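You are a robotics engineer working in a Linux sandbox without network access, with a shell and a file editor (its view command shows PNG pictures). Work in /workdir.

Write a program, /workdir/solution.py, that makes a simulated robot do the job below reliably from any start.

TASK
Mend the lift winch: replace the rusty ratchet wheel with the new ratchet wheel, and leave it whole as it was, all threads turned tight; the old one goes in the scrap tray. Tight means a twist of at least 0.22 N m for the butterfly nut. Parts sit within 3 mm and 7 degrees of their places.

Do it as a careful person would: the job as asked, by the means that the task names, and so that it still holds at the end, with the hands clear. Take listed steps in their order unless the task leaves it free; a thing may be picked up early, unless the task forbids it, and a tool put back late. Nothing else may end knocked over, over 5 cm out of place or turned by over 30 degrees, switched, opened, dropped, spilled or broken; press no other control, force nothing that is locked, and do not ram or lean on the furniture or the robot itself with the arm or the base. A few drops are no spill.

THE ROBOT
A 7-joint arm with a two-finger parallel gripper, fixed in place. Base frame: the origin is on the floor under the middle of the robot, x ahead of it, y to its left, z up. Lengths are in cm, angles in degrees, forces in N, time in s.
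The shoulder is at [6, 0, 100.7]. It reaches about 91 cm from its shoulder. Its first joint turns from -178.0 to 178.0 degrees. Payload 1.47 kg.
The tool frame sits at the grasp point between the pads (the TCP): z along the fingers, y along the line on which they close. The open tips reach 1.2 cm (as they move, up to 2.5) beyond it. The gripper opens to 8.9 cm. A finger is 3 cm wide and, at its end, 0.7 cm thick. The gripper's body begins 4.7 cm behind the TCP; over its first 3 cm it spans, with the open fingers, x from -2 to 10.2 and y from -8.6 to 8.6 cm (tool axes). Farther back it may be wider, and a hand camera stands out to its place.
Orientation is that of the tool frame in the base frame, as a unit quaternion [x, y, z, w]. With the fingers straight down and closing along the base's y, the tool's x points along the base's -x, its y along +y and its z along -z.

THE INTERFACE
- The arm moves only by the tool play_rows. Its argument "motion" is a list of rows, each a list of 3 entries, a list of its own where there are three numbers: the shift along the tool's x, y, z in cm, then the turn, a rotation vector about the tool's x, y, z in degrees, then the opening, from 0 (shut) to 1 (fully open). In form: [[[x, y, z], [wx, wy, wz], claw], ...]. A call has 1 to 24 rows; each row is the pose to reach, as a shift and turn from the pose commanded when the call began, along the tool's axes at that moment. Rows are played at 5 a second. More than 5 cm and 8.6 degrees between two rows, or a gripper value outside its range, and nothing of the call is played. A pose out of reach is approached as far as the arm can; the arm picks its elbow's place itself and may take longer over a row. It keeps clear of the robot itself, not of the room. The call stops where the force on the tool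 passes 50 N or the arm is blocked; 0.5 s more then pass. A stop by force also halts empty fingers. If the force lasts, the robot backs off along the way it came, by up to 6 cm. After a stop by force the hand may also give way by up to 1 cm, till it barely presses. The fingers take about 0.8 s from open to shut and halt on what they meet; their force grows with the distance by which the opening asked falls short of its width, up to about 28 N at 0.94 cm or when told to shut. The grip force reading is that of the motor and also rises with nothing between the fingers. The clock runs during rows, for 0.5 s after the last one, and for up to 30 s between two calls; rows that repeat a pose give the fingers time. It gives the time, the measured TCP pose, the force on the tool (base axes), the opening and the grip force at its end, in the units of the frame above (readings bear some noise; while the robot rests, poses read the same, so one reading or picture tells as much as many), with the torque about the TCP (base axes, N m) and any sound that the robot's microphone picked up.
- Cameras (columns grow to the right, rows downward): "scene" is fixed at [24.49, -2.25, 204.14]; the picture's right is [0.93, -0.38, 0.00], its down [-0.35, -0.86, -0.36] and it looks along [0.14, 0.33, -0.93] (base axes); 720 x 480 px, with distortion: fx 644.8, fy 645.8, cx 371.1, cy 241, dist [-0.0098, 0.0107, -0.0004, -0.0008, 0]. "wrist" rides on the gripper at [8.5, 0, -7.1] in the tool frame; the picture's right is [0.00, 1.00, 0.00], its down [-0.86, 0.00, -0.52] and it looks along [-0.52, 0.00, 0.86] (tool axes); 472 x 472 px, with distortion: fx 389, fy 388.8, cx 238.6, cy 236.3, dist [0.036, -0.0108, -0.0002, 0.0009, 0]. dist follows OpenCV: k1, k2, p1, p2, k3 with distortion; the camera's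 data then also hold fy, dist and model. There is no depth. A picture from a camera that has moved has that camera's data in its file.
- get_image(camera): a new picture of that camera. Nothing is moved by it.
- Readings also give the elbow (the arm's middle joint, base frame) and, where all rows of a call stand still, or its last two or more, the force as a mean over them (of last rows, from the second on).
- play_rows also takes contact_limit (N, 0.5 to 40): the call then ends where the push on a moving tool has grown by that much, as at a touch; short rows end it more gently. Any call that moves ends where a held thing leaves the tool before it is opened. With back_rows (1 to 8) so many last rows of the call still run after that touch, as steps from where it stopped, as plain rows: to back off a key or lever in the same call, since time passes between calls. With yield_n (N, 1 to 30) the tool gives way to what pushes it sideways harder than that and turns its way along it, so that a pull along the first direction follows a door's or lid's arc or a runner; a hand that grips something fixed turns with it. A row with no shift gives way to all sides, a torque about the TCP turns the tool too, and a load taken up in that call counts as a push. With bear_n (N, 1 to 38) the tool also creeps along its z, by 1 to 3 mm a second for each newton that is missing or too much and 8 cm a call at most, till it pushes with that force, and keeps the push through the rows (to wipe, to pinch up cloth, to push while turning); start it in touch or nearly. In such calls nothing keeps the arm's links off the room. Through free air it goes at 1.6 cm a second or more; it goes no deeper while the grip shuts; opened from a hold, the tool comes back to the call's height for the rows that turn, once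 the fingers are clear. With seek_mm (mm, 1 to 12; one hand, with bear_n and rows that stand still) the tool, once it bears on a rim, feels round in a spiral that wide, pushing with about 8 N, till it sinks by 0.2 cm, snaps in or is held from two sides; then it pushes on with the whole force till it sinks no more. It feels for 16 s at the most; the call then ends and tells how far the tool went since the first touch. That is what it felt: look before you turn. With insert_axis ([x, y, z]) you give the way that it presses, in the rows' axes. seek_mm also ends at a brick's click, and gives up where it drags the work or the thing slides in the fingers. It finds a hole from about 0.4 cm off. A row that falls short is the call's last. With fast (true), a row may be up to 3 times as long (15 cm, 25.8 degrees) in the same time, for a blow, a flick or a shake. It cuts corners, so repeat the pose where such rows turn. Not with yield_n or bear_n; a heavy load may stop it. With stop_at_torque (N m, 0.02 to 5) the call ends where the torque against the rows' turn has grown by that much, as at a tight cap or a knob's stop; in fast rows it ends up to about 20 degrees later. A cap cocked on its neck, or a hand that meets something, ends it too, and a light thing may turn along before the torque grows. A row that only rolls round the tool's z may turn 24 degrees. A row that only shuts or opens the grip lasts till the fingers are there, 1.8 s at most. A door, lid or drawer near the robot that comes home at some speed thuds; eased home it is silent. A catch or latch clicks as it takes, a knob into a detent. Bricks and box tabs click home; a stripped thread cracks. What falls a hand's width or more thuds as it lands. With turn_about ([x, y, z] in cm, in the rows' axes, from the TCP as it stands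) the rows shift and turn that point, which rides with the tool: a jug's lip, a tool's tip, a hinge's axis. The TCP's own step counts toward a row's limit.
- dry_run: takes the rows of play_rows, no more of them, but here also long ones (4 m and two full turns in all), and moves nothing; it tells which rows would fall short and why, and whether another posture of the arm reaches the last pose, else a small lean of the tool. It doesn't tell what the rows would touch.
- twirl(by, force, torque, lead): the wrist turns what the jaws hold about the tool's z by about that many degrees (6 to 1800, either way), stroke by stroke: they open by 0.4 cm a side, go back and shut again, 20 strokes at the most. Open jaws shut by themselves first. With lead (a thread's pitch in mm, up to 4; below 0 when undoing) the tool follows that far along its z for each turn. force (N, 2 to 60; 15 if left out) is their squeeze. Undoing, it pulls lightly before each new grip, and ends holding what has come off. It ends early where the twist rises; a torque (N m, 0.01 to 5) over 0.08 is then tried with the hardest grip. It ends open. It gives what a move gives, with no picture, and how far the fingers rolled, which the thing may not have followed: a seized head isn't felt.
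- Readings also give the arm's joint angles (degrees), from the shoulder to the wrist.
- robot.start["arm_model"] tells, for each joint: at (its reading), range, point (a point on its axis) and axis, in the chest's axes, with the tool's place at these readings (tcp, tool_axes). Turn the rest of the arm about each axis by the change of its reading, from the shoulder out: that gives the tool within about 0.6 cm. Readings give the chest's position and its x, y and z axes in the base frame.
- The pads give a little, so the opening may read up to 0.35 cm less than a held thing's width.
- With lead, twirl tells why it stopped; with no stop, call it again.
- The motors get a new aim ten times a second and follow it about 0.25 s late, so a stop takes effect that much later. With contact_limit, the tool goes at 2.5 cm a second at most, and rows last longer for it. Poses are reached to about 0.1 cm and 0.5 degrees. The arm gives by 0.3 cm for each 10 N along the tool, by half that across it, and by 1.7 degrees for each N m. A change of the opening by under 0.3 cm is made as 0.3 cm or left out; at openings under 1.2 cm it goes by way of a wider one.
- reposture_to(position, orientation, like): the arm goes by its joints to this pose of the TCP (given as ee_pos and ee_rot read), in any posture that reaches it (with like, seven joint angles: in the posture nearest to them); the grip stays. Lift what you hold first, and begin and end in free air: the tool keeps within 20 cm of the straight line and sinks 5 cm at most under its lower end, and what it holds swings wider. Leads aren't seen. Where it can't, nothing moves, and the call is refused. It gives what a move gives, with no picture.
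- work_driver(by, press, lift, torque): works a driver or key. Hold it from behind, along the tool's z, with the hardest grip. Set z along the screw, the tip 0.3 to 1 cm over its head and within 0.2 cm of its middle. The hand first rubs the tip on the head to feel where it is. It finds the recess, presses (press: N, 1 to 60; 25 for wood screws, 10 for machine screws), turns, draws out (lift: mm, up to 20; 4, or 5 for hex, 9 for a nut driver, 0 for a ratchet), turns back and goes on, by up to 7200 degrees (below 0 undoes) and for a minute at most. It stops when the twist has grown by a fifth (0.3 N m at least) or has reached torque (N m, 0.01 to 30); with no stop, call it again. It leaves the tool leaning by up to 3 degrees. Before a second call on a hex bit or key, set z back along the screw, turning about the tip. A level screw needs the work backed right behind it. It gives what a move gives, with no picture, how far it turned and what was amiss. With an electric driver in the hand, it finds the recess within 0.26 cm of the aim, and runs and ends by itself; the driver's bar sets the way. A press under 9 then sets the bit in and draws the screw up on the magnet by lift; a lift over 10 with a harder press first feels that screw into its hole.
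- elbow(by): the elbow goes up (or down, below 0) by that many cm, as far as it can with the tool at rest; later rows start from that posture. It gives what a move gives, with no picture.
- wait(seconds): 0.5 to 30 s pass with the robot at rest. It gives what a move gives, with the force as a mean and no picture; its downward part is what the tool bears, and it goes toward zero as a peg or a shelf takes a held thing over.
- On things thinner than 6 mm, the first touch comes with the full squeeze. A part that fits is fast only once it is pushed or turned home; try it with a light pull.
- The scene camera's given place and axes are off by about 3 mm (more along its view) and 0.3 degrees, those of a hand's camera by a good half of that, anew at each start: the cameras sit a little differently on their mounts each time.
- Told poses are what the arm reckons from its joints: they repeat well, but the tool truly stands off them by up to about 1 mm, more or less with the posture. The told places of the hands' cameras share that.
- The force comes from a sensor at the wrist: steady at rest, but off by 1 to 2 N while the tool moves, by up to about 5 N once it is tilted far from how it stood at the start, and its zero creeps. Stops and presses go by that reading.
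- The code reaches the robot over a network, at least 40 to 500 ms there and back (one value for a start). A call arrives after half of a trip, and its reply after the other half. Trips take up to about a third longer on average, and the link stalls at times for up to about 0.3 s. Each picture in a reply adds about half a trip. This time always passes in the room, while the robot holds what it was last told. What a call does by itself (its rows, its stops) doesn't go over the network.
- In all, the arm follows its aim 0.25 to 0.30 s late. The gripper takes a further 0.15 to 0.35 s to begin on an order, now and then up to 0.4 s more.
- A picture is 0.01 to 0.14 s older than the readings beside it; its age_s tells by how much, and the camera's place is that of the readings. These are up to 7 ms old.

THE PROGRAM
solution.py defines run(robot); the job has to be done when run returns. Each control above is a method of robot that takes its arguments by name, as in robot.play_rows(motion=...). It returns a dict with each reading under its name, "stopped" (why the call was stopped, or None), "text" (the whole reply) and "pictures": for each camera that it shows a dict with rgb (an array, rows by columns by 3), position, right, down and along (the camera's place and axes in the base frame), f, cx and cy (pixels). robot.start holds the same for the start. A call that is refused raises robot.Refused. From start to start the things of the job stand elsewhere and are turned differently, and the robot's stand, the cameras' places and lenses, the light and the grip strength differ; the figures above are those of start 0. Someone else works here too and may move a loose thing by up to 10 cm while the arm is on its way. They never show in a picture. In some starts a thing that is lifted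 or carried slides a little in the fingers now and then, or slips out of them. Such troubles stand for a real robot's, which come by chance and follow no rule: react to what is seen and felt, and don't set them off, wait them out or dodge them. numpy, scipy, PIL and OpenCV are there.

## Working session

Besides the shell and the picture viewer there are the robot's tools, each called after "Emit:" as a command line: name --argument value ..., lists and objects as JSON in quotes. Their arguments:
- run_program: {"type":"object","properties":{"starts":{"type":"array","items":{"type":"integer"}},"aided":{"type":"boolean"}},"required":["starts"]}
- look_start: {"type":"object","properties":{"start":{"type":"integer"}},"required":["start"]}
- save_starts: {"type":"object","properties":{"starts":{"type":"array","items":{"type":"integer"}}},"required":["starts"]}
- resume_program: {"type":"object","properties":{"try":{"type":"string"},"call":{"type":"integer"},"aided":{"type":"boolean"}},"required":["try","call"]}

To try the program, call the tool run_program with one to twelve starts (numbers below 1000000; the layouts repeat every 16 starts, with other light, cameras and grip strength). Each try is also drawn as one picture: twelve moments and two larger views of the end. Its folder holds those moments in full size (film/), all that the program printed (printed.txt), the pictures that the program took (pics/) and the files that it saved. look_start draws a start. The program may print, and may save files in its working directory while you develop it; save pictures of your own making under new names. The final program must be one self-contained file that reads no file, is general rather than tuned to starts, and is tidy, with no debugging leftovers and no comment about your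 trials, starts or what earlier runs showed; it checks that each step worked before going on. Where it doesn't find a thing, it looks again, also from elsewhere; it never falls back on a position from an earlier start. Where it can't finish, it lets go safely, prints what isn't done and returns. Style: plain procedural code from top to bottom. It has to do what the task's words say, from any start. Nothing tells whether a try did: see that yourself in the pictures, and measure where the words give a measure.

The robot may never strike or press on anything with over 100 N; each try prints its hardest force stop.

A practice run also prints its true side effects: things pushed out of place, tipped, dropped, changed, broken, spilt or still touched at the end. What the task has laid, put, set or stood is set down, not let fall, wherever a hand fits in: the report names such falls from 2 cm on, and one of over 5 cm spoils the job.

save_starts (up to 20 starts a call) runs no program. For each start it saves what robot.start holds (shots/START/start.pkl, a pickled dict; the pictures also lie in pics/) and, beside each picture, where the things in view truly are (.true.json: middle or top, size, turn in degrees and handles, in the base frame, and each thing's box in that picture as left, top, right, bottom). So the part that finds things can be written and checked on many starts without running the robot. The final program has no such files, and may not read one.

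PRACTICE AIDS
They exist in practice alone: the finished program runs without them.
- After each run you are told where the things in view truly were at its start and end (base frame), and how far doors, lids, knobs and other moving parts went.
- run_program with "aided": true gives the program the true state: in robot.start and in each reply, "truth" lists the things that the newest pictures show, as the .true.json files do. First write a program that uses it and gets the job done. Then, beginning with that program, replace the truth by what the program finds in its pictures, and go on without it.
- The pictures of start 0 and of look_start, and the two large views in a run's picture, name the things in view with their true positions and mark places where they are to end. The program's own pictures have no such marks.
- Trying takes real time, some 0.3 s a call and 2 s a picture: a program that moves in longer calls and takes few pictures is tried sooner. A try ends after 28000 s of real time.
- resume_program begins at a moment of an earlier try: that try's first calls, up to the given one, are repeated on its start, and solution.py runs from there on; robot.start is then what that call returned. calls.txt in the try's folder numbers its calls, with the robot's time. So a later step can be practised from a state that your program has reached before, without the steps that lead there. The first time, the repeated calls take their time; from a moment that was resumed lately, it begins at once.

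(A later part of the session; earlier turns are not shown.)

```bash
cd /workdir/dev; sed -n 283,540p job.py
```

```text
    starts = [scattered(loose, places[some & ~refuted], turns, 16000) for some in (plain, ~plain)] + [np.array(guesses * 10)]
    return max((vetted(job, loose, search(views, loose, frames, FREE, things)) for frames in starts), key=merit_of)


def close_look(job, loose, views=()):
    """Goes over a loose thing and measures it there: as standing on the table or, with earlier views,
    as lying any way. Tells whether it's there."""
    for _ in range(4):
        choose_grip(job, loose)
        if loose.grip is None:
            return bool(views)
        before = loose.frame
        hover = pose(6 * loose.grip.back) @ before @ loose.grip.tool
        travel(job, in_reach(hover), job.opening if job.load else loose.grip.width + ROOM)
        view, things = look(job), known(job, loose)
        if views:
            views = [*views, view]
            found = search(views, loose, np.array([before] * 30), FREE, things)
        else:
            found = search([view], loose, np.array([before] * 30), FLAT, things)
            if merit_of(found) < 0.75:
                found = max(found, find_upright(job, view, loose), key=merit_of)
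        frame, merit = found
        #DBG print('close', loose.name, len(views), show(frame), round(merit, 2), truth_of(job, loose))
        if merit < (0.52 if views else 0.62):
            return False
        twins = [frame @ pose(yaw=turn) for turn in range(0, 360, loose.period)]
        loose.frame = min(twins, key=lambda twin: apart(twin, before)[1])
        shift, angle = apart(loose.frame, before)
        if shift < 1.5 and angle < 10:
            return True
    return False


def standing(job, thing, frame):
    """The pose in which a thing stands upright on the table, placed and turned like a frame."""
    return pose([*at(frame, thing.middle)[:2], job.winch[2, 3]]) @ resting(thing, pose(yaw=yaw_of(frame)) @ thing.upright)


def lookout(job, x, y, heading):
    """A pose from which the camera sees a place on the table, kept clear of the card."""
    stands = [in_reach(job.winch @ pose([x, y - step, 0], heading) @ hand([3, 0, 22])) for step in range(0, 40, 2)]
    return next(stand for stand in stands if clearance(obstacles(job), stand, hand_boxes(WIDEST)) > 2.5)


def confirm(job, loose, frame, views=()):
    """Takes a close look at a thing that seems to have a pose, and forgets the pose if it isn't there."""
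    loose.frame = frame
    if views:
        shift, angle = apart(frame, standing(job, loose, frame))
        if shift < 0.25 and angle < 4 and confirm(job, loose, standing(job, loose, frame)):
            return True
        loose.frame = frame
    if close_look(job, loose, views):
        loose.fallen = bool(views)
        return True
    lose(loose)
    return False


def hunt(job, loose):
    """Finds a thing: where it was, or else from round that place and then from all over the bench.
    It is taken to stand upright; if it has fallen or isn't found so, it is measured from several sides."""
    if not loose.fallen and loose.frame is not None and confirm(job, loose, loose.frame):
        return
    lose(loose)
    here = at(inv(job.winch), loose.last_seen)[:2]
    elsewhere = [(-9, 0), (8, 0), (-27, 0), (24, 0), (-15, 18), (-33, 18), (-45, 3), (33, 6)]
    for x, y in [here] + sorted(elsewhere, key=lambda place: np.linalg.norm(place - here)):
        views, guesses = [], []
        for heading in sorted((0, 90, 180), reverse=abs(wrap(yaw_of(inv(job.winch) @ job.aim))) > 90):
            travel(job, lookout(job, x, y, heading), job.opening if job.load else WIDEST)
            views.append(look(job))
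            frame, merit = find_upright(job, views[-1], loose)
            #DBG print('hunt', loose.name, show(frame), round(merit, 2), truth_of(job, loose))
            if merit > 0.62 and not loose.fallen and confirm(job, loose, frame):
                return
            guesses += [frame] * (merit > 0.3)
        frame, merit = find_askew(job, views, loose, guesses)
        #DBG print('askew', loose.name, show(frame), round(merit, 2), truth_of(job, loose))
        if merit > 0.52 and confirm(job, loose, frame, views):
            return
    raise Trouble(f"the {loose.name} can't be found")


def note_seat(job, part):
    """Counts a part that has turned up on its seat as mounted."""
    off = inv(job.winch @ part.seat) @ part.frame
    turn = yaw_of(off) - (0 if part.threaded else wrap(yaw_of(off), part.period))
    seated = job.winch @ part.seat @ pose(np.clip(off[2, 3], 0, THREAD * part.threaded) * Z, turn)
    shift, angle = apart(seated, part.frame)
    if shift < 0.35 and angle < 8:
        part.frame, part.mounted = seated, True


# ---------------------------------------------------------------- taking and laying down

def centred(part, held):
    """A part's pose in the hand, with what the pads fix put right: its middle and, if it's flat, its turn."""
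    off = held @ part.grip.tool
    turn, pitch, _ = Rotation.from_matrix(off[:3, :3]).as_euler('ZYX', degrees=True)
    return pose(off[:3, 3] * [1, 0, 1]) @ pose(pitch=pitch) @ pose(yaw=turn if part.round else 0) @ inv(part.grip.tool)


def close_on(job, part):
    """Lowers the open hand round a part, shuts it and checks that it has the part's width."""
    goal, opening = part.frame @ part.grip.tool, part.grip.width + ROOM
    if part.mounted:
        travel(job, raised(goal, 3.5), opening)
    glide(job, way(job, job.aim, pose((2.2 if part.grip.plain else 5.5) * part.grip.back) @ goal, 2.5))
    blocked = creep(job, goal, 4, 0.4) and job.aim[2, 3] > goal[2, 3] + 0.25
    held = inv(tool_now(job)) @ part.frame
    job.free_force = np.array(job.reading['wrist_force'])
    slack = 0.25 if part.grip.plain else 0.55 * part.grip.width
    if blocked or abs(set_opening(job, 0) - part.grip.width) > slack:
        #DBG print('no grip', part.name, blocked, brief(job))
        set_opening(job, opening)
        creep(job, pose(5.5 * part.grip.back) @ goal, 12, 0.5)
        lose(part, fallen=True)
        raise Lost(f'the fingers missed the {part.name}')
    job.load, part.held, part.grip.width = part, centred(part, held), job.reading['opening']


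def side_push(job):
    """What pushes the hand sideways."""
    return (rest(job)[0] - job.free_force) * [1, 1, 0]


def lift(job, part, far):
    """Draws the gripped part clear, without forcing it."""
    goal = pose(far * part.grip.back) @ job.aim
    for _ in range(8):
        goal = pose(0.015 * side_push(job)) @ goal
        #DBG print('draw', part.name, brief(job))
        if not creep(job, goal, 9, 0.45):
            part.mounted = False
            return
    part.mounted = True
    raise Trouble(f"the {part.name} doesn't come off")


def measure_load(job, view):
    """Measures how the part sits in the fingers: it may have slid or tipped. Tells whether it shows clearly."""
    part, tool = job.load, tool_now(job)
    local = seen_from(view, tool)
    held, edges = fit([local], part.shape, part.held, [0.3, 0.3, 0, 0, 0, 2], (4, 2.5, 1.5))
    for pitch, aside in ((0, 0), (-8, 0), (8, 0), (0, -0.6), (0, 0.6), (-18, 0), (18, 0), (-32, 0), (32, 0)):
        for slide in (0, 0.3, 0.6, 0.9):
            guess = pose(aside * X - slide * tool[2, :3]) @ pose(2 * Z, pitch=pitch) @ pose(-2 * Z) @ part.held
            other, other_edges = fit([local], part.shape, guess, [0.3, 0.3, 0.3, 0, 5, 2])
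            if other_edges > edges + 0.08:
                held, edges = other, other_edges
        if edges > 0.5:
            break
    #DBG print('held', part.name, 'was', show(part.held), 'now', show(held), round(edges, 2), truth_of(job, part))
    if edges > 0.35:
        part.held = centred(part, held)
    return edges > 0.35


def bench_room(job, part):
    """For each cell of the map: how far the table is bare round it, and how far it is from the card and the edge."""
    bare = job.table | cells_under(job, at(part.frame, part.body)) * (part is not job.load) & ~job.behind
    for other in others(job, part):
        bare &= ~cells_under(job, at(other.frame, other.body))
    bare[[0, -1]] = bare[:, [0, -1]] = False
    return [CELL * cv2.distanceTransform(mask.astype(np.uint8), cv2.DIST_L2, 5) for mask in (bare, filled(bare) & ~job.behind)]


def push_free(job, part):
    """Pushes a part that can't be gripped where it lies toward open table, with the shut fingers."""
    room, inland = bench_room(job, part)
    points, body, boxes = obstacles(job, part), at(part.frame, part.body), hand_boxes(0.2)
    both, middle, pushes = np.vstack([points, body]), np.append(body.mean(axis=0)[:2], body[:, 2].min()), []
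    for angle, turn, pitch in lattice(range(0, 360, 30), range(-120, 121, 60), (0, -30)):
        ahead, tool = spin(angle * Z) @ X, hand(middle, bearing(part.frame) + turn, pitch)
        tool = raised(tool, middle[2] + 0.4 - at(tool, hand_corners(0.2))[:, 2].min())
        back = next(far for far in np.arange(1, 40, 0.5) if clearance(body, pose(-far * ahead) @ tool, boxes) > 0.4)
        start, end = pose(-back * ahead) @ tool, pose((5.5 - back) * ahead) @ tool
        cells = cells_of(job, body + 5 * ahead)
        cost = (0.3 * np.linalg.norm(middle + 5 * ahead - at(job.winch, [-14, 5, 0])) - 0.03 * pitch + 0.3 * back
                - 2 * min(room[cells].mean(), 4) - min(inland[cells].mean(), 8))
        if max(overreach(raised(start, 6)), overreach(end)) < 0 and (inland[cells].min() > 2 or ahead @ job.winch[:3, 1] > -0.3):
            pushes.append((cost, start, end))
    for _, start, end in sorted(pushes, key=lambda push: push[0]):
        if (all(clearance(both, raised(start, up), boxes) > 0.3 for up in range(0, 14, 2))
                and all(clearance(points, tool, boxes) > 0.3 for tool in way(job, start, end, 1))):
            #DBG print('push', part.name, show(inv(job.winch) @ start), show(inv(job.winch) @ end))
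            travel(job, raised(start, 6), 0)
            if not creep(job, start, 4, 0.5):
                creep(job, end, 8, 0.5)
                creep(job, pose(0.2 * (start - end)[:3, 3]) @ raised(job.aim, 3), 8, 0.5)
            lose(part, fallen=True)
            raise Lost(f'the {part.name} had to be pushed free first')
    raise Trouble(f"the {part.name} lies where the fingers can't get at it")


def free_spot(job, part):
    """A near place where a part can lie with room round it: in easy reach, well off the card and the table's edge."""
    room, inland = bench_room(job, part)
    places = at(job.winch, CELLS[(room > 1.5).ravel()][::2])
    radius = np.linalg.norm((places - SHOULDER)[:, :2], axis=1)
    toil = (np.linalg.norm(places - job.aim[:3, 3], axis=1) + 0.8 * np.maximum(np.abs(radius - 52) - 10, 0)
            + 2 * np.maximum(8 - np.linalg.norm(places - at(job.winch, [-6, 8, 0]), axis=1), 0))
    tilt, gap, _ = best_tilt(part, part.held, part.grip.width)
    headings = yaw_of(job.aim) + np.array([0, 90, -90, 180]) if lean_of(tilt) > 150 else bearing(job.aim) + np.array([90, -90, 120, -120])
    spots = []
    for rank, heading in enumerate(headings):
        lying = raised(resting(part, pose(yaw=heading) @ tilt @ part.held), gap)
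        cells = cells_of(job, at(lying, part.body[::6]) + places[:, None])
        margin, safety = room[cells].min(axis=1), inland[cells].min(axis=1)
        costs = toil + 4 * rank - 5 * np.minimum(margin, 3.3) - 1.5 * np.minimum(margin, 5) - 3.5 * np.minimum(safety, 9)
        spots += [(costs[k], pose(places[k]) @ lying) for k in np.flatnonzero(margin > 0.7)]
    spots.sort(key=lambda spot: spot[0])
    points, boxes = obstacles(job), hand_boxes(part.grip.width + ROOM)
    for least in (1.8, 0.6):
        for _, spot in spots:
            tool, again = spot @ inv(part.held), hand(at(spot, part.grips[0][:3, 3]))
            if (max(overreach(raised(tool, 6)), overreach(raised(again, 6)) + 1) < 0
                    and abs(wrap(yaw_of(tool) - bearing(tool))) < 150 and clearance(points, tool, boxes) > least):
                return spot
    raise Trouble(f'there is no room to lay the {part.name} down')


def still_free(job, view, part, spot):
    """Tells whether the table is bare round a spot, as far as the view shows it, and corrects the map."""
    index = np.flatnonzero(grown(cells_under(job, at(spot, part.body)), 1.5) & job.table)
    cells = at(job.winch, CELLS[index])
    low, high = load_box(part)
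    cover = moved(solid(oblong(low[0], high[0], low[1], high[1]), low[2], high[2]), tool_now(job))['solids']
    cover += solids_of(known(job, part))
    pixels = project(view, cells)
    seen = in_frame(view, pixels) & (pixels[:, 1] < view['centre'][1] + 25) & ~hidden(cells, view['camera'][:3, 3], cover)
    taken = seen & (shows(view, 'table', cells) + shows(view, 'shade', cells) == 0)
    #DBG print('still free', seen.sum(), taken.sum())
    if taken.sum() * CELL ** 2 < 3:
        return True
    job.table.flat[index[taken]] = False
    return False


def lay_down(job, spot, slack=1.2):
    """Lowers the part in the hand onto a spot and lets go; tells whether it came to rest there."""
    part = job.load
    goal = spot @ inv(part.held)
    glide(job, way(job, job.aim, raised(goal, slack + 1.8), 3))
    touched = creep(job, raised(goal, 0.4 - slack), 3.5, 0.3)
    #DBG print('lay', part.name, touched, job.aim[2, 3] - goal[2, 3], truth_of(job, part))
    if not touched or job.aim[2, 3] > goal[2, 3] + slack:
        glide(job, way(job, job.aim, raised(goal, 6), 3))
        return False
    job.load, part.frame, part.fallen = None, spot, False
    set_opening(job, part.grip.width + ROOM)
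    return True


def park(job, part):
    """Stands the part in the hand on a free spot of the table."""
```

```bash
cd /workdir; grep -n "DROP" runs/017_start48/log.txt | head; awk '/DROP/{f=1} f' runs/017_start48/log.txt | cut -c1-260 | head -60
```

```text
60:DROP ratchet guard [-5.8  9.1 11.2] plain 295.3
DROP ratchet guard [-5.8  9.1 11.2] plain 295.3
   !! 299.1 heard: thud
Beginning the step anew: the ratchet guard slipped out of the fingers.
   [v10] t=302.3
hunt ratchet guard [44.85 55.44 73.97] ypr [-54.9   0.    0. ] 0.79 [([46.0, 54.0, 74.9], -55.0, 180)]
   [v11] t=306.4
hunt ratchet guard [45.19 55.02 73.97] ypr [-54.9   0.    0. ] 0.77 [([46.0, 54.0, 74.9], -55.0, 180)]
   [v12] t=310.5
hunt ratchet guard [45.33 54.87 73.97] ypr [-55.   0.   0.] 0.75 [([46.0, 54.0, 74.9], -55.0, 180)]
askew ratchet guard [45.12 55.12 75.86] ypr [ -54.9   -0.2 -179.3] 0.86 [([46.0, 54.0, 74.9], -55.0, 180)]
pinch ratchet guard none
push ratchet guard [-2.26 16.    3.28] ypr [159.9 -30.  180. ] [-7.57 14.55  3.28] ypr [159.9 -30.  180. ]
Beginning the step anew: the ratchet guard had to be pushed free first.
   [v13] t=338.6
hunt ratchet guard [44.11 55.8  73.97] ypr [-52.2   0.    0. ] 0.79 [([45.7, 54.0, 74.9], -52.0, 180)]
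   [v14] t=342.5
hunt ratchet guard [44.67 55.09 73.97] ypr [-52.2   0.    0. ] 0.81 [([45.7, 54.0, 74.9], -52.0, 180)]
   [v15] t=346.6
hunt ratchet guard [44.93 54.8  73.97] ypr [-52.1   0.    0. ] 0.81 [([45.7, 54.0, 74.9], -52.0, 180)]
askew ratchet guard [44.67 55.1  75.89] ypr [ -52.2    0.4 -180. ] 0.94 [([45.7, 54.0, 74.9], -52.0, 180)]
pinch ratchet guard none
push ratchet guard [-3.05 15.59  3.31] ypr [160.2 -30.  180. ] [-8.35 14.14  3.31] ypr [160.2 -30.  180. ]
Beginning the step anew: the ratchet guard had to be pushed free first.
   [v16] t=374.9
hunt ratchet guard [43.76 55.78 73.97] ypr [-50.3   0.    0. ] 0.79 [([45.4, 54.0, 74.9], -50.0, 180)]
   [v17] t=379.0
hunt ratchet guard [46.39 52.65 73.97] ypr [129.8   0.    0. ] 0.81 [([45.4, 54.0, 74.9], -50.0, 180)]
   [v18] t=383.0
hunt ratchet guard [44.64 54.81 73.97] ypr [-50.3   0.    0. ] 0.81 [([45.4, 54.0, 74.9], -50.0, 180)]
askew ratchet guard [44.34 55.11 75.88] ypr [ -50.2    0.  -179.9] 0.96 [([45.4, 54.0, 74.9], -50.0, 180)]
pinch ratchet guard none
push ratchet guard [-3.28 15.42  3.33] ypr [160.5 -30.  180. ] [-8.58 13.97  3.33] ypr [160.5 -30.  180. ]
Beginning the step anew: the ratchet guard had to be pushed free first.
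   [v19] t=410.8
hunt ratchet guard [43.71 55.81 73.97] ypr [-50.2   0.    0. ] 0.76 [([45.4, 54.0, 74.9], -50.0, 180)]
   [v20] t=414.8
hunt ratchet guard [46.36 52.64 73.97] ypr [129.9   0.    0. ] 0.81 [([45.4, 54.0, 74.9], -50.0, 180)]
   [v21] t=418.9
hunt ratchet guard [44.6  54.81 73.97] ypr [-50.2   0.    0. ] 0.82 [([45.4, 54.0, 74.9], -50.0, 180)]
askew ratchet guard [44.32 55.1  75.89] ypr [-50.3   0.5 179.8] 0.95 [([45.4, 54.0, 74.9], -50.0, 180)]
pinch ratchet guard none
push ratchet guard [-3.29 15.39  3.29] ypr [160.5 -30.  180. ] [-8.59 13.94  3.29] ypr [160.5 -30.  180. ]
Beginning the step anew: the ratchet guard had to be pushed free first.
eased [18.5, 50.0, 40.3, 92.5, -3.1, 34.4, -68.6] t=448.3 p=[42.39,55.58,97.93] yaw=115.4 F=[-0.1,0.1,-0.2] T=[-0.01,-0.01,-0.01] op=0.0 j=[56,43,2,52,-1,84,-58]
   [v22] t=449.8
hunt ratchet guard [43.79 55.66 73.97] ypr [-50.   0.   0.] 0.77 [([45.3, 54.0, 74.9], -50.0, 180)]
   [v23] t=453.8
hunt ratchet guard [44.23 55.13 73.97] ypr [-50.   0.   0.] 0.8 [([45.3, 54.0, 74.9], -50.0, 180)]
   [v24] t=457.8
hunt ratchet guard [44.57 54.86 73.97] ypr [-50.   0.   0.] 0.82 [([45.3, 54.0, 74.9], -50.0, 180)]
askew ratchet guard [44.22 55.16 75.91] ypr [ -49.9   -0.5 -179.8] 0.96 [([45.3, 54.0, 74.9], -50.0, 180)]
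pinch ratchet guard none
push ratchet guard [-3.38 15.38  3.34] ypr [160.6 -30.  180. ] [-8.68 13.93  3.34] ypr [160.6 -30.  180. ]
Beginning the step anew: the ratchet guard had to be pushed free first.
   [v25] t=486.1
hunt ratchet guard [43.63 55.81 73.97] ypr [-49.9   0.    0. ] 0.76 [([45.3, 54.0, 74.9], -50.0, 180)]
   [v26] t=490.1
hunt ratchet guard [46.28 52.7  73.97] ypr [130.2   0.    0. ] 0.81 [([45.3, 54.0, 74.9], -50.0, 180)]
   [v27] t=494.1
hunt ratchet guard [44.52 54.85 73.97] ypr [-49.8   0.    0. ] 0.81 [([45.3, 54.0, 74.9], -50.0, 180)]
```

```bash
cd /workdir; awk "/===== install crank's nut/{f=1} f" runs/017_start55/log.txt | cut -c1-220 | head -60; grep -n "lay crank's nut\|held crank's nut" runs/017_start55/log.txt | cut -c1-250
```

```text
===== install crank's nut 980.3
   [v64] t=987.6
close crank's nut 0 [32.57 56.08 74.  ] ypr [-161.    0.    0.] 0.0 [([51.3, 40.6, 80.9], 107.0, 0), ([-13.4, 10.3, 5.6], -141.0, 0)]
   [v65] t=989.7
hunt crank's nut [54.47 34.88 74.  ] ypr [115.6   0.    0. ] 0.0 [([51.3, 40.6, 80.9], 107.0, 0), ([-13.4, 10.3, 5.6], -141.0, 0)]
   [v66] t=993.7
hunt crank's nut None 0.0 [([51.3, 40.6, 80.9], 107.0, 0), ([-13.4, 10.3, 5.6], -141.0, 0)]
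   [v67] t=997.3
hunt crank's nut None 0.0 [([51.3, 40.6, 80.9], 107.0, 0), ([-13.4, 10.3, 5.6], -141.0, 0)]
askew crank's nut None 0.0 [([51.3, 40.6, 80.9], 107.0, 0), ([-13.4, 10.3, 5.6], -141.0, 0)]
   [v68] t=999.0
hunt crank's nut None 0.0 [([51.3, 40.6, 80.9], 107.0, 0), ([-13.4, 10.3, 5.6], -141.0, 0)]
   [v69] t=1002.5
hunt crank's nut None 0.0 [([51.3, 40.6, 80.9], 107.0, 0), ([-13.4, 10.3, 5.6], -141.0, 0)]
   [v70] t=1006.1
hunt crank's nut [52.53 35.55 74.  ] ypr [-36.5   0.    0. ] 0.0 [([51.3, 40.6, 80.9], 107.0, 0), ([-13.4, 10.3, 5.6], -141.0, 0)]
askew crank's nut None 0.0 [([51.3, 40.6, 80.9], 107.0, 0), ([-13.4, 10.3, 5.6], -141.0, 0)]
   [v71] t=1008.6
hunt crank's nut [56.64 37.67 74.  ] ypr [31.8  0.   0. ] 0.46 [([51.3, 40.6, 80.9], 107.0, 0), ([-13.4, 10.3, 5.6], -141.0, 0)]
   [v72] t=1012.6
hunt crank's nut [49.65 35.19 74.  ] ypr [133.2   0.    0. ] 0.52 [([51.3, 40.6, 80.9], 107.0, 0), ([-13.4, 10.3, 5.6], -141.0, 0)]
   [v73] t=1016.7
hunt crank's nut None 0.0 [([51.3, 40.6, 80.9], 107.0, 0), ([-13.4, 10.3, 5.6], -141.0, 0)]
askew crank's nut [49.09 35.11 73.4 ] ypr [137.7 -10.7  10.7] 0.32 [([51.3, 40.6, 80.9], 107.0, 0), ([-13.4, 10.3, 5.6], -141.0, 0)]
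   [v74] t=1021.8
hunt crank's nut None 0.0 [([51.3, 40.6, 80.9], 107.0, 0), ([-13.4, 10.3, 5.6], -141.0, 0)]
   [v75] t=1025.3
hunt crank's nut None 0.0 [([51.3, 40.6, 80.9], 107.0, 0), ([-13.4, 10.3, 5.6], -141.0, 0)]
   [v76] t=1028.9
hunt crank's nut [56.56 36.39 74.  ] ypr [47.  0.  0.] 0.54 [([51.3, 40.6, 80.9], 107.0, 0), ([-13.4, 10.3, 5.6], -141.0, 0)]
askew crank's nut [56.74 36.   73.88] ypr [41.2  4.8 -7.4] 0.57 [([51.3, 40.6, 80.9], 107.0, 0), ([-13.4, 10.3, 5.6], -141.0, 0)]
pinch crank's nut [56.25 36.73 76.91] ypr [-48.8   0.  180. ] 3.68 in hand [0.72 0.01 1.87] [0. 0.] -8 [0. 0. 1.]
   [v77] t=1039.4
close crank's nut 4 [56.57 36.15 73.96] ypr [40.3  6.3 -3.5] 0.14 [([51.3, 40.6, 80.9], 107.0, 0), ([-13.4, 10.3, 5.6], -141.0, 0)]
   [v78] t=1044.5
hunt crank's nut None 0.0 [([51.3, 40.6, 80.9], 107.0, 0), ([-13.4, 10.3, 5.6], -141.0, 0)]
   [v79] t=1048.1
hunt crank's nut None 0.0 [([51.3, 40.6, 80.9], 107.0, 0), ([-13.4, 10.3, 5.6], -141.0, 0)]
   [v80] t=1051.7
hunt crank's nut [53.39 34.83 74.  ] ypr [-38.   0.   0.] 0.0 [([51.3, 40.6, 80.9], 107.0, 0), ([-13.4, 10.3, 5.6], -141.0, 0)]
askew crank's nut None 0.0 [([51.3, 40.6, 80.9], 107.0, 0), ([-13.4, 10.3, 5.6], -141.0, 0)]
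   [v81] t=1054.3
hunt crank's nut None 0.0 [([51.3, 40.6, 80.9], 107.0, 0), ([-13.4, 10.3, 5.6], -141.0, 0)]
   [v82] t=1057.9
hunt crank's nut None 0.0 [([51.3, 40.6, 80.9], 107.0, 0), ([-13.4, 10.3, 5.6], -141.0, 0)]
   [v83] t=1061.4
hunt crank's nut None 0.0 [([51.3, 40.6, 80.9], 107.0, 0), ([-13.4, 10.3, 5.6], -141.0, 0)]
askew crank's nut None 0.0 [([51.3, 40.6, 80.9], 107.0, 0), ([-13.4, 10.3, 5.6], -141.0, 0)]
   [v84] t=1065.0
hunt crank's nut None 0.0 [([51.3, 40.6, 80.9], 107.0, 0), ([-13.4, 10.3, 5.6], -141.0, 0)]
   [v85] t=1068.6
hunt crank's nut None 0.0 [([51.3, 40.6, 80.9], 107.0, 0), ([-13.4, 10.3, 5.6], -141.0, 0)]
   [v86] t=1072.1
hunt crank's nut [51.88 36.99 74.  ] ypr [3.6 0.  0. ] 0.32 [([51.3, 40.6, 80.9], 107.0, 0), ([-13.4, 10.3, 5.6], -141.0, 0)]
askew crank's nut [53.86 41.41 79.93] ypr [-97.1 -10.2 115.6] 0.37 [([51.3, 40.6, 80.9], 107.0, 0), ([-13.4, 10.3, 5.6], -141.0, 0)]
   [v87] t=1078.5
hunt crank's nut None 0.0 [([51.3, 40.6, 80.9], 107.0, 0), ([-13.4, 10.3, 5.6], -141.0, 0)]
   [v88] t=1082.0
hunt crank's nut None 0.0 [([51.3, 40.6, 80.9], 107.0, 0), ([-13.4, 10.3, 5.6], -141.0, 0)]
   [v89] t=1085.7
31:held crank's nut was [ 0.   -0.    3.69] ypr [   0.    0. -180.] now [0.05 0.   3.69] ypr [  0.1   0.  180. ] 0.71 [([51.3, 40.6, 80.9], -45.0, 0), ([30.7, 56.9, 81.0], -44.0, 0)]
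33:lay crank's nut True -0.00734985191562032 [([51.3, 40.6, 80.9], -45.0, 0), ([30.7, 56.9, 75.0], -44.0, 0)]
```

```bash
cd /workdir; awk "/===== install crank's nut/{f=1} f" runs/017_start62/log.txt | cut -c1-250 | head -60
```

```text
===== install crank's nut 805.0
   [v50] t=808.6
close crank's nut 0 [41.01 56.68 74.04] ypr [136.   0.   0.] 0.83 [([47.8, 37.0, 80.9], -74.0, 0), ([41.0, 56.6, 75.0], -44.0, 0)]
draw crank's nut t=814.5 p=[41.0,56.64,77.74] yaw=-43.7 F=[0.0,0.8,-0.5] T=[-0.11,0.0,0.01] op=0.41 j=[54,52,7,72,-7,56,105]
DROP crank's nut [-8.2  8.2 11.2] plain 817.5
   !! 821.2 heard: thud
Beginning the step anew: the crank's nut slipped out of the fingers.
   [v51] t=824.4
hunt crank's nut [44.6  52.   74.04] ypr [136.4   0.    0. ] 0.96 [([47.8, 37.0, 80.9], -74.0, 0), ([44.5, 51.9, 75.0], -44.0, 0)]
   [v52] t=828.2
hunt crank's nut [44.56 52.03 74.04] ypr [-44.   0.   0.] 0.92 [([47.8, 37.0, 80.9], -74.0, 0), ([44.5, 51.9, 75.0], -44.0, 0)]
   [v53] t=832.1
hunt crank's nut [51.65 35.11 74.04] ypr [152.8   0.    0. ] 0.48 [([47.8, 37.0, 80.9], -74.0, 0), ([44.5, 51.9, 75.0], -44.0, 0)]
askew crank's nut [44.6  52.02 74.  ] ypr [136.4   1.4  -1. ] 0.93 [([47.8, 37.0, 80.9], -74.0, 0), ([44.5, 51.9, 75.0], -44.0, 0)]
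   [v54] t=841.7
close crank's nut 0 [44.55 51.99 74.04] ypr [136.5   0.    0. ] 0.9 [([47.8, 37.0, 80.9], -74.0, 0), ([44.5, 51.9, 75.0], -44.0, 0)]
draw crank's nut t=848.7 p=[44.53,51.99,77.75] yaw=136.4 F=[0.1,0.8,-0.7] T=[-0.12,0.0,0.01] op=0.41 j=[31,53,33,78,-31,58,-67]
DROP crank's nut [-8.2  8.3  4.9] plain 850.3
Beginning the step anew: the crank's nut slipped out of the fingers.
   [v55] t=857.6
hunt crank's nut [44.55 51.92 74.04] ypr [136.5   0.    0. ] 0.95 [([47.8, 37.0, 80.9], -74.0, 0), ([44.6, 51.8, 75.0], -44.0, 0)]
   [v56] t=861.6
hunt crank's nut [44.58 51.96 74.04] ypr [-43.5   0.    0. ] 0.86 [([47.8, 37.0, 80.9], -74.0, 0), ([44.6, 51.8, 75.0], -44.0, 0)]
   [v57] t=865.5
hunt crank's nut [44.63 51.91 74.04] ypr [-43.6   0.    0. ] 0.93 [([47.8, 37.0, 80.9], -74.0, 0), ([44.6, 51.8, 75.0], -44.0, 0)]
askew crank's nut [44.59 51.93 73.97] ypr [137.    0.9  -0.6] 0.92 [([47.8, 37.0, 80.9], -74.0, 0), ([44.6, 51.8, 75.0], -44.0, 0)]
   [v58] t=875.1
close crank's nut 0 [44.59 51.93 74.04] ypr [136.4   0.    0. ] 0.87 [([47.8, 37.0, 80.9], -74.0, 0), ([44.6, 51.8, 75.0], -44.0, 0)]
draw crank's nut t=882.0 p=[44.59,51.91,77.75] yaw=-43.3 F=[0.1,0.5,-1.0] T=[-0.08,0.02,0.0] op=0.41 j=[49,47,6,80,-6,53,100]
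   [v59] t=886.7
held crank's nut was [-0.01 -0.    3.73] ypr [180.  -0. 180.] now [-0.6  -0.05  4.66] ypr [ 179.8   -3.1 -180. ] 0.6 [([47.8, 37.0, 80.9], -74.0, 0), ([45.3, 50.9, 87.3], -45.0, 0)]
feel crank's nut 0 [0. 0. 0.] 0.38 err [ 0.02 -0.04] t=893.0 p=[45.17,39.65,87.84] yaw=-44.6 F=[0.0,0.6,-0.2] T=[-0.1,0.02,0.01] op=0.41 j=[39,22,6,104,1,54,89] [([47.8, 37.0, 80.9], -74.0, 0), ([45.1, 39.8, 84.9], -45.0, 3)]
   !! 894.9 heard: thud
wings crank's nut 0.76 [44.54 40.29] t=906.8 p=[44.57,40.24,87.31] yaw=135.3 F=[-0.2,0.6,-1.1] T=[-0.09,-0.02,0.01] op=0.0 j=[18,26,32,104,-16,56,-78]
   [v60] t=909.2
read wings crank's nut [-0.   -0.02 -0.08] ypr [1. 0. 0.] 0.31
Beginning the step anew: the crank's nut isn't on its thread.
   [v61] t=911.1
hunt crank's nut [49.71 32.72 74.04] ypr [10.1  0.   0. ] 0.53 [([47.8, 37.0, 80.9], -74.0, 0), ([55.3, 42.9, 1.0], 49.0, 180)]
   [v62] t=915.0
hunt crank's nut None 0.0 [([47.8, 37.0, 80.9], -74.0, 0), ([55.3, 42.9, 1.0], 49.0, 180)]
   [v63] t=918.5
hunt crank's nut None 0.0 [([47.8, 37.0, 80.9], -74.0, 0), ([55.3, 42.9, 1.0], 49.0, 180)]
askew crank's nut [50.61 37.94 78.74] ypr [  87.3   -7.1 -101.4] 0.46 [([47.8, 37.0, 80.9], -74.0, 0), ([55.3, 42.9, 1.0], 49.0, 180)]
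   [v64] t=923.6
hunt crank's nut None 0.0 [([47.8, 37.0, 80.9], -74.0, 0), ([55.3, 42.9, 1.0], 49.0, 180)]
   [v65] t=927.1
hunt crank's nut None 0.0 [([47.8, 37.0, 80.9], -74.0, 0), ([55.3, 42.9, 1.0], 49.0, 180)]
   [v66] t=930.6
hunt crank's nut [48.78 34.61 74.04] ypr [-37.5   0.    0. ] 0.45 [([47.8, 37.0, 80.9], -74.0, 0), ([55.3, 42.9, 1.0], 49.0, 180)]
askew crank's nut [49.08 40.21 78.96] ypr [-27.8  63.9 108.1] 0.37 [([47.8, 37.0, 80.9], -74.0, 0), ([55.3, 42.9, 1.0], 49.0, 180)]
   [v67] t=936.9
hunt crank's nut [52.28 36.54 74.04] ypr [157.1   0.    0. ] 0.5 [([47.8, 37.0, 80.9], -74.0, 0), ([55.3, 42.9, 1.0], 49.0, 180)]
   [v68] t=940.9
hunt crank's nut [46.17 31.85 74.04] ypr [133.6   0.    0. ] 0.0 [([47.8, 37.0, 80.9], -74.0, 0), ([55.3, 42.9, 1.0], 49.0, 180)]
   [v69] t=944.9
hunt crank's nut None 0.0 [([47.8, 37.0, 80.9], -74.0, 0), ([55.3, 42.9, 1.0], 49.0, 180)]
askew crank's nut [46.   43.28 79.41] ypr [-43.9   2.9  97.2] 0.48 [([47.8, 37.0, 80.9], -74.0, 0), ([55.3, 42.9, 1.0], 49.0, 180)]
   [v70] t=949.5
hunt crank's nut None 0.0 [([47.8, 37.0, 80.9], -74.0, 0), ([55.3, 42.9, 1.0], 49.0, 180)]
```

```bash
cd /workdir/dev; cat h.py; cat core.py
```

```text
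from sol import *
import pickle, glob
def load(run,n):
    d=pickle.load(open(f'/workdir/runs/{run}/v{n:02d}.pkl','rb'))
    k=d['know']; st=d['state']
    job=SimpleNamespace(reading=st)
    tool=tool_now(job)
    v=make_view(d['pictures']['wrist'],k['fix'],moved(fingers(st['opening']),tool)['solids'])
    if k['tint'] is not None: paint(v,k['tint'])
    return v,k,st,tool
def over(v,items,sc=2,crop=None):
    im=cv2.resize(v['rgb'].astype(np.uint8),None,fx=sc,fy=sc,interpolation=cv2.INTER_CUBIC)
    for shape,fr,col in items:
        p,px,n=edges_in_view(v,shape,fr)
        for x,y in px: cv2.circle(im,(int((x+.5)*sc),int((y+.5)*sc)),1,col,-1)
    return im
def save(ims,name='v.png',cols=3):
    h=max(i.shape[0] for i in ims); w=max(i.shape[1] for i in ims)
    rows=(len(ims)+cols-1)//cols
    out=np.zeros((rows*h,cols*w,3),np.uint8)
    for k,i in enumerate(ims): out[k//cols*h:k//cols*h+i.shape[0],k%cols*w:k%cols*w+i.shape[1]]=i
    cv2.imwrite('/workdir/dev/'+name,out[:,:,::-1])

def job_at(run,n):
    v,k,st,tool=load(run,n)
    job=new_job(SimpleNamespace(start=st))
    job.winch,job.fix,job.tint,job.table,job.card=k['winch'],k['fix'],k['tint'],k['table'],k['card']
    m=np.zeros(GRID,bool); m[cells_of(job,job.card)]=True; job.behind=np.cumsum(filled(m),axis=1)>0; job.table=job.table&~job.behind
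    for t in job.things:
        d=k['things'][t.name]; t.frame,t.mounted=d['frame'],d['mounted']
        if d['held'] is not None: t.held=d['held']
        t.grip=d.get('grip') or SimpleNamespace(tool=t.grips[0],width=t.width,plain=True,back=Z)
        if t.name==k['load']: job.load=t
    return job,v
"""Mends the lift winch: takes it apart down to the rusty ratchet wheel, scraps that, fits the new
wheel and builds the winch up again. Lengths are in cm, angles in degrees, forces in N, twists in N m."""
from functools import cache
from types import SimpleNamespace

import cv2
import numpy as np
from scipy.spatial.transform import Rotation

X, Y, Z = np.eye(3)


# ---------------------------------------------------------------- poses
# A pose is a 4 x 4 matrix.

def spin(vector):
    return Rotation.from_rotvec(np.asarray(vector, float), degrees=True).as_matrix()


def pose(place=(0, 0, 0), yaw=0.0, pitch=0.0, roll=0.0):
    out = np.eye(4)
    out[:3, :3] = spin(yaw * Z) @ spin(pitch * Y) @ spin(roll * X)
    out[:3, 3] = place
    return out


def hand(place, heading=0.0, pitch=0.0):
    """The tool pose with the fingers down and the camera's side toward the heading."""
    return pose(place, heading, pitch, 180)


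def raised(frame, by):
    return pose(by * Z) @ frame


def inv(frame):
    return np.linalg.inv(frame)


def at(frame, points):
    return np.asarray(points, float) @ frame[:3, :3].T + frame[:3, 3]


def nudged(frame, step):
    """The pose shifted by step[:3] and turned about its own origin by step[3:] (outer axes)."""
    out = frame.copy()
    out[:3, :3] = spin(step[3:]) @ frame[:3, :3]
    out[:3, 3] += step[:3]
    return out


def yaw_of(frame):
    return np.degrees(np.arctan2(frame[1, 0], frame[0, 0]))


def lean_of(frame):
    return np.degrees(np.arccos(np.clip(frame[2, 2], -1, 1)))


def apart(a, b):
    """The distance and the angle between two poses."""
    return np.linalg.norm(a[:3, 3] - b[:3, 3]), np.degrees(Rotation.from_matrix(a[:3, :3].T @ b[:3, :3]).magnitude())


def unit(vectors):
    return vectors / np.maximum(np.linalg.norm(vectors, axis=-1, keepdims=True), 1e-9)


def wrap(angle, period=360.0):
    return (angle + period / 2) % period - period / 2


# ---------------------------------------------------------------- shapes
# A shape has edge points with their directions, convex solids that hide things, and round posts
# whose outlines depend on the view.

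def join(*shapes):
    return {'points': np.vstack([s['points'] for s in shapes]),
            'along': np.vstack([s['along'] for s in shapes]),
            'solids': [x for s in shapes for x in s['solids']],
            'posts': [x for s in shapes for x in s['posts']]}


def wire(corners, step=0.25, closed=True):
    corners = np.asarray(corners, float)
    points, along = [np.zeros((0, 3))], [np.zeros((0, 3))]
    for a, b in zip(corners if closed else corners[:-1], np.roll(corners, -1, axis=0)):
        length = np.linalg.norm(b - a)
        n = max(1, round(length / step))
        points.append(a + np.outer((np.arange(n) + 0.5) / n, b - a))
        along.append(np.tile((b - a) / length, (n, 1)))
    return {'points': np.vstack(points), 'along': np.vstack(along), 'solids': [], 'posts': []}


def level(outline, z):
    return np.column_stack([outline, np.full(len(outline), z)])


def oblong(x0, x1, y0, y1):
    return np.array([[x0, y0], [x1, y0], [x1, y1], [x0, y1]], float)


def circle(x, y, radius, n=24):
    angle = (np.arange(n) + 0.5) * 2 * np.pi / n
    return np.column_stack([x + radius * np.cos(angle), y + radius * np.sin(angle)])


def solid(outline, z0, z1):
    """A convex upright prism (outline anticlockwise) that only hides; it adds no edges."""
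    side = np.roll(outline, -1, axis=0) - outline
    normals = np.column_stack([side[:, 1], -side[:, 0]]) / np.linalg.norm(side, axis=1)[:, None]
    planes = np.vstack([np.column_stack([level(normals, 0), -np.sum(normals * outline, axis=1)]),
                        [0, 0, 1, -z1], [0, 0, -1, z0]])
    return dict(wire([]), solids=[planes])


def prism(outline, z0, z1, step=0.25):
    return join(solid(outline, z0, z1), wire(level(outline, z1), step), wire(level(outline, z0), step))


def post(x, y, radius, z0, z1, n=24, foot=True):
    outline = circle(x, y, radius, n)
    rims = [wire(level(outline, z), 9) for z in ([z0, z1] if foot else [z1])]
    sides = dict(wire([]), posts=[(np.array([x, y, z0], float), np.array([x, y, z1], float), radius)])
    return join(solid(outline, z0, z1), sides, *rims)


def moved(shape, frame):
    return {'points': at(frame, shape['points']), 'along': shape['along'] @ frame[:3, :3].T,
            'solids': [planes @ inv(frame) for planes in shape['solids']],
            'posts': [(at(frame, a), at(frame, b), radius) for a, b, radius in shape['posts']]}


def hidden(points, eye, solids, skin=0.04):
    out = np.zeros(len(points), bool)
    for planes in solids:
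        height = points @ planes[:, :3].T + planes[:, 3] + skin
        rate = (eye - points) @ planes[:, :3].T
        cross = -height / np.where(np.abs(rate) < 1e-9, 1e-9, rate)
        enter = np.where(rate <= -1e-9, cross, 0).max(axis=1)
        leave = np.where(rate > -1e-9, cross, 1).min(axis=1)
        out |= np.maximum(enter, 0) < np.minimum(leave, 1)
    return out


def visible_edges(shape, eye):
    """The shape's edge points that show from an eye, and their directions."""
    lines = [shape]
    for a, b, radius in shape['posts']:
        axis = unit(b - a)
        out = eye - a - axis * (axis @ (eye - a))
        near = radius / max(np.linalg.norm(out), 1e-9)
        for side in (-1, 1) if near < 0.5 else ():
            offset = radius * (near * unit(out) + side * np.sqrt(1 - near ** 2) * np.cross(axis, unit(out)))
            lines.append(wire([a + offset, b + offset], 0.2, closed=False))
    points, along = (np.vstack([line[key] for line in lines]) for key in ('points', 'along'))
    keep = (np.abs(np.sum(along * unit(eye - points), axis=1)) < 0.96) & ~hidden(points, eye, shape['solids'])
    return points[keep], along[keep]


def fingers(opening):
    """The gripper in the tool frame, a little oversize, as something that hides."""
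    half, tip = opening / 2, tip_depth(opening)
    parts = []
    for side in (-1, 1):
        for width, thick, z0, z1 in ((1.62, 0.85, tip - 2.0, tip + 0.12), (1.7, 1.5, tip - 4.2, tip - 1.55),
                                     (2.0, 2.6, tip - 9.0, tip - 3.5)):
            y0, y1 = sorted([side * (half - 0.1), side * (half + thick)])
            parts.append(solid(oblong(-width, width, y0, y1), z0, z1))
    return join(*parts)


def tip_depth(opening):
    """How far the finger tips reach beyond the TCP."""
    return float(np.interp(opening, [0, 0.8, 1.8, 2.7, 3.6, 4.4, 5.3, 7.1, 8.9],
                           [2.45, 2.5, 2.52, 2.51, 2.45, 2.38, 2.25, 1.85, 1.24]))


# ---------------------------------------------------------------- pictures

def make_view(picture, fix=np.eye(4), screen=()):
    camera = pose(picture['position'])
    axes = np.column_stack([picture['right'], picture['down'], picture['along']])
    camera[:3, :3] = Rotation.from_matrix(axes).as_matrix()
    rgb = np.asarray(picture['rgb'], np.float32)
    return {'told': camera, 'camera': camera @ fix, 'screen': list(screen),
            'focal': np.array([picture['f'], picture.get('fy', picture['f'])]),
            'centre': np.array([picture['cx'], picture['cy']]),
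            'dist': np.array(picture.get('dist', np.zeros(5)), float),
            'rgb': cv2.GaussianBlur(rgb, (0, 0), 0.8)}


def project(view, points, camera=None):
    local = at(inv(view['camera'] if camera is None else camera), points)
    depth = np.maximum(local[..., 2], 0.5)
    x, y = np.clip(local[..., 0] / depth, -1.5, 1.5), np.clip(local[..., 1] / depth, -1.5, 1.5)
    k1, k2, p1, p2, k3 = view['dist']
    r2 = x * x + y * y
    gain = 1 + r2 * (k1 + r2 * (k2 + r2 * k3))
    bent = np.stack([x * gain + 2 * p1 * x * y + p2 * (r2 + 2 * x * x),
                     y * gain + p1 * (r2 + 2 * y * y) + 2 * p2 * x * y], axis=-1)
    return bent * view['focal'] + view['centre']


def seen_from(view, frame):
    """The same view, told in the coordinates of another frame."""
    return dict(view, camera=inv(frame) @ view['camera'], screen=[planes @ frame for planes in view['screen']])


def in_frame(view, pixels, margin=3):
    rows, columns = view['rgb'].shape[:2]
    return np.all((pixels > margin) & (pixels < np.array([columns, rows]) - 1 - margin), axis=-1)


def sample(image, pixels):
    pixels = np.asarray(pixels, np.float32)
    return cv2.remap(image, pixels[..., 0], pixels[..., 1], cv2.INTER_LINEAR, borderMode=cv2.BORDER_REPLICATE)


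def edges_in_view(view, shape, frame, cover=()):
    """The shape's edge points that the view can show: own coordinates, pixels and pixel normals."""
    points, along = visible_edges(shape, at(inv(frame), view['camera'][:3, 3]))
    world = at(frame, points)
    pixels = project(view, world)
    tangent = project(view, at(frame, points + 0.05 * along)) - pixels
    keep = in_frame(view, pixels) & ~hidden(world, view['camera'][:3, 3], view['screen'] + list(cover))
    return points[keep], pixels[keep], unit(tangent[keep] @ [[0, 1], [-1, 0]])


def match_edges(view, pixels, normals, reach):
    """For each expected edge point: how far along its normal the picture's edge lies, and its strength."""
    offsets = np.arange(-reach - 1.5, reach + 1.51, 0.5)
    tangent = np.column_stack([normals[:, 1], -normals[:, 0]])
    profile = sum(sample(view['rgb'], pixels[:, None] + offsets[:, None] * normals[:, None] + k * tangent[:, None])
                  for k in (-1.2, 0, 1.2)) / 3
    slope = np.linalg.norm(profile[:, 2:] - profile[:, :-2], axis=2)
    slope /= 0.6 + profile.mean(axis=(1, 2))[:, None] / 250
    before, middle, after = slope[:, :-2], slope[:, 1:-1], slope[:, 2:]
    offsets = offsets[2:-2]
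    worth = np.sqrt(middle) * ((middle >= before) & (middle > after)) * np.exp(-(offsets / reach) ** 2)
    rows, best = np.arange(len(pixels)), worth.argmax(axis=1)
    a, b, c = before[rows, best], middle[rows, best], after[rows, best]
    shift = offsets[best] + 0.25 * np.clip((c - a) / np.maximum(2 * b - a - c, 1e-6), -1, 1)
    return shift, np.where(worth[rows, best] > 0, np.clip((b - 2.0) / 6.0, 0, 1), 0)


def fit(views, shape, frame, slack, reaches=(6, 4, 2.5, 1.5), cover=(), camera_slack=None):
    """Pulls a shape's pose onto the edges in the views.

    slack says how far each of the pose's six values may be off (0 holds it). With camera_slack the
    camera's place on its mount is fitted too, and the views are updated. Gives the pose and the share
    of the visible edge points that lie on an edge of the picture."""
    slack = np.concatenate([slack, np.zeros(6) if camera_slack is None else camera_slack]).astype(float)
    free = np.flatnonzero(slack)
    cameras = [view['camera'] for view in views]
    values = np.zeros(12)

    def misses(values, found):
        body, mount = nudged(frame, values[:6]), nudged(np.eye(4), values[6:])
        return np.concatenate([np.sum((project(views[k], at(body, points), cameras[k] @ mount) - goals) * normals, 1)
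                               for k, points, goals, normals, _ in found])

    for reach in reaches:
        found = []
        for k, view in enumerate(views):
            points, pixels, normals = edges_in_view(view, shape, nudged(frame, values[:6]), cover)
            if len(points) >= 8:
                shift, strength = match_edges(view, pixels, normals, reach)
                found.append((k, points, pixels + shift[:, None] * normals, normals, strength))
        if not found:
            return frame, 0.0
        strength = np.concatenate([f[4] for f in found])
        miss = misses(values, found)
        slopes = np.column_stack([(misses(values + 0.01 * np.eye(12)[i], found) - miss) / 0.01 for i in free])
        prior = np.diag((2.0 / slack[free]) ** 2)
        step = np.zeros(len(free))
        for width in np.geomspace(reach, max(0.2 * reach, 0.4), 8):
            weight = strength / (1 + ((miss + slopes @ step) / width) ** 2) ** 2
            step = -np.linalg.solve(slopes.T @ (weight[:, None] * slopes) + prior,
                                    slopes.T @ (weight * miss) + prior @ values[free])
        values[free] += step
        for view, camera in zip(views, cameras):
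            view['camera'] = camera @ nudged(np.eye(4), values[6:])
    return nudged(frame, values[:6]), float(np.mean(strength * (np.abs(misses(values, found)) < 1.0)))
```

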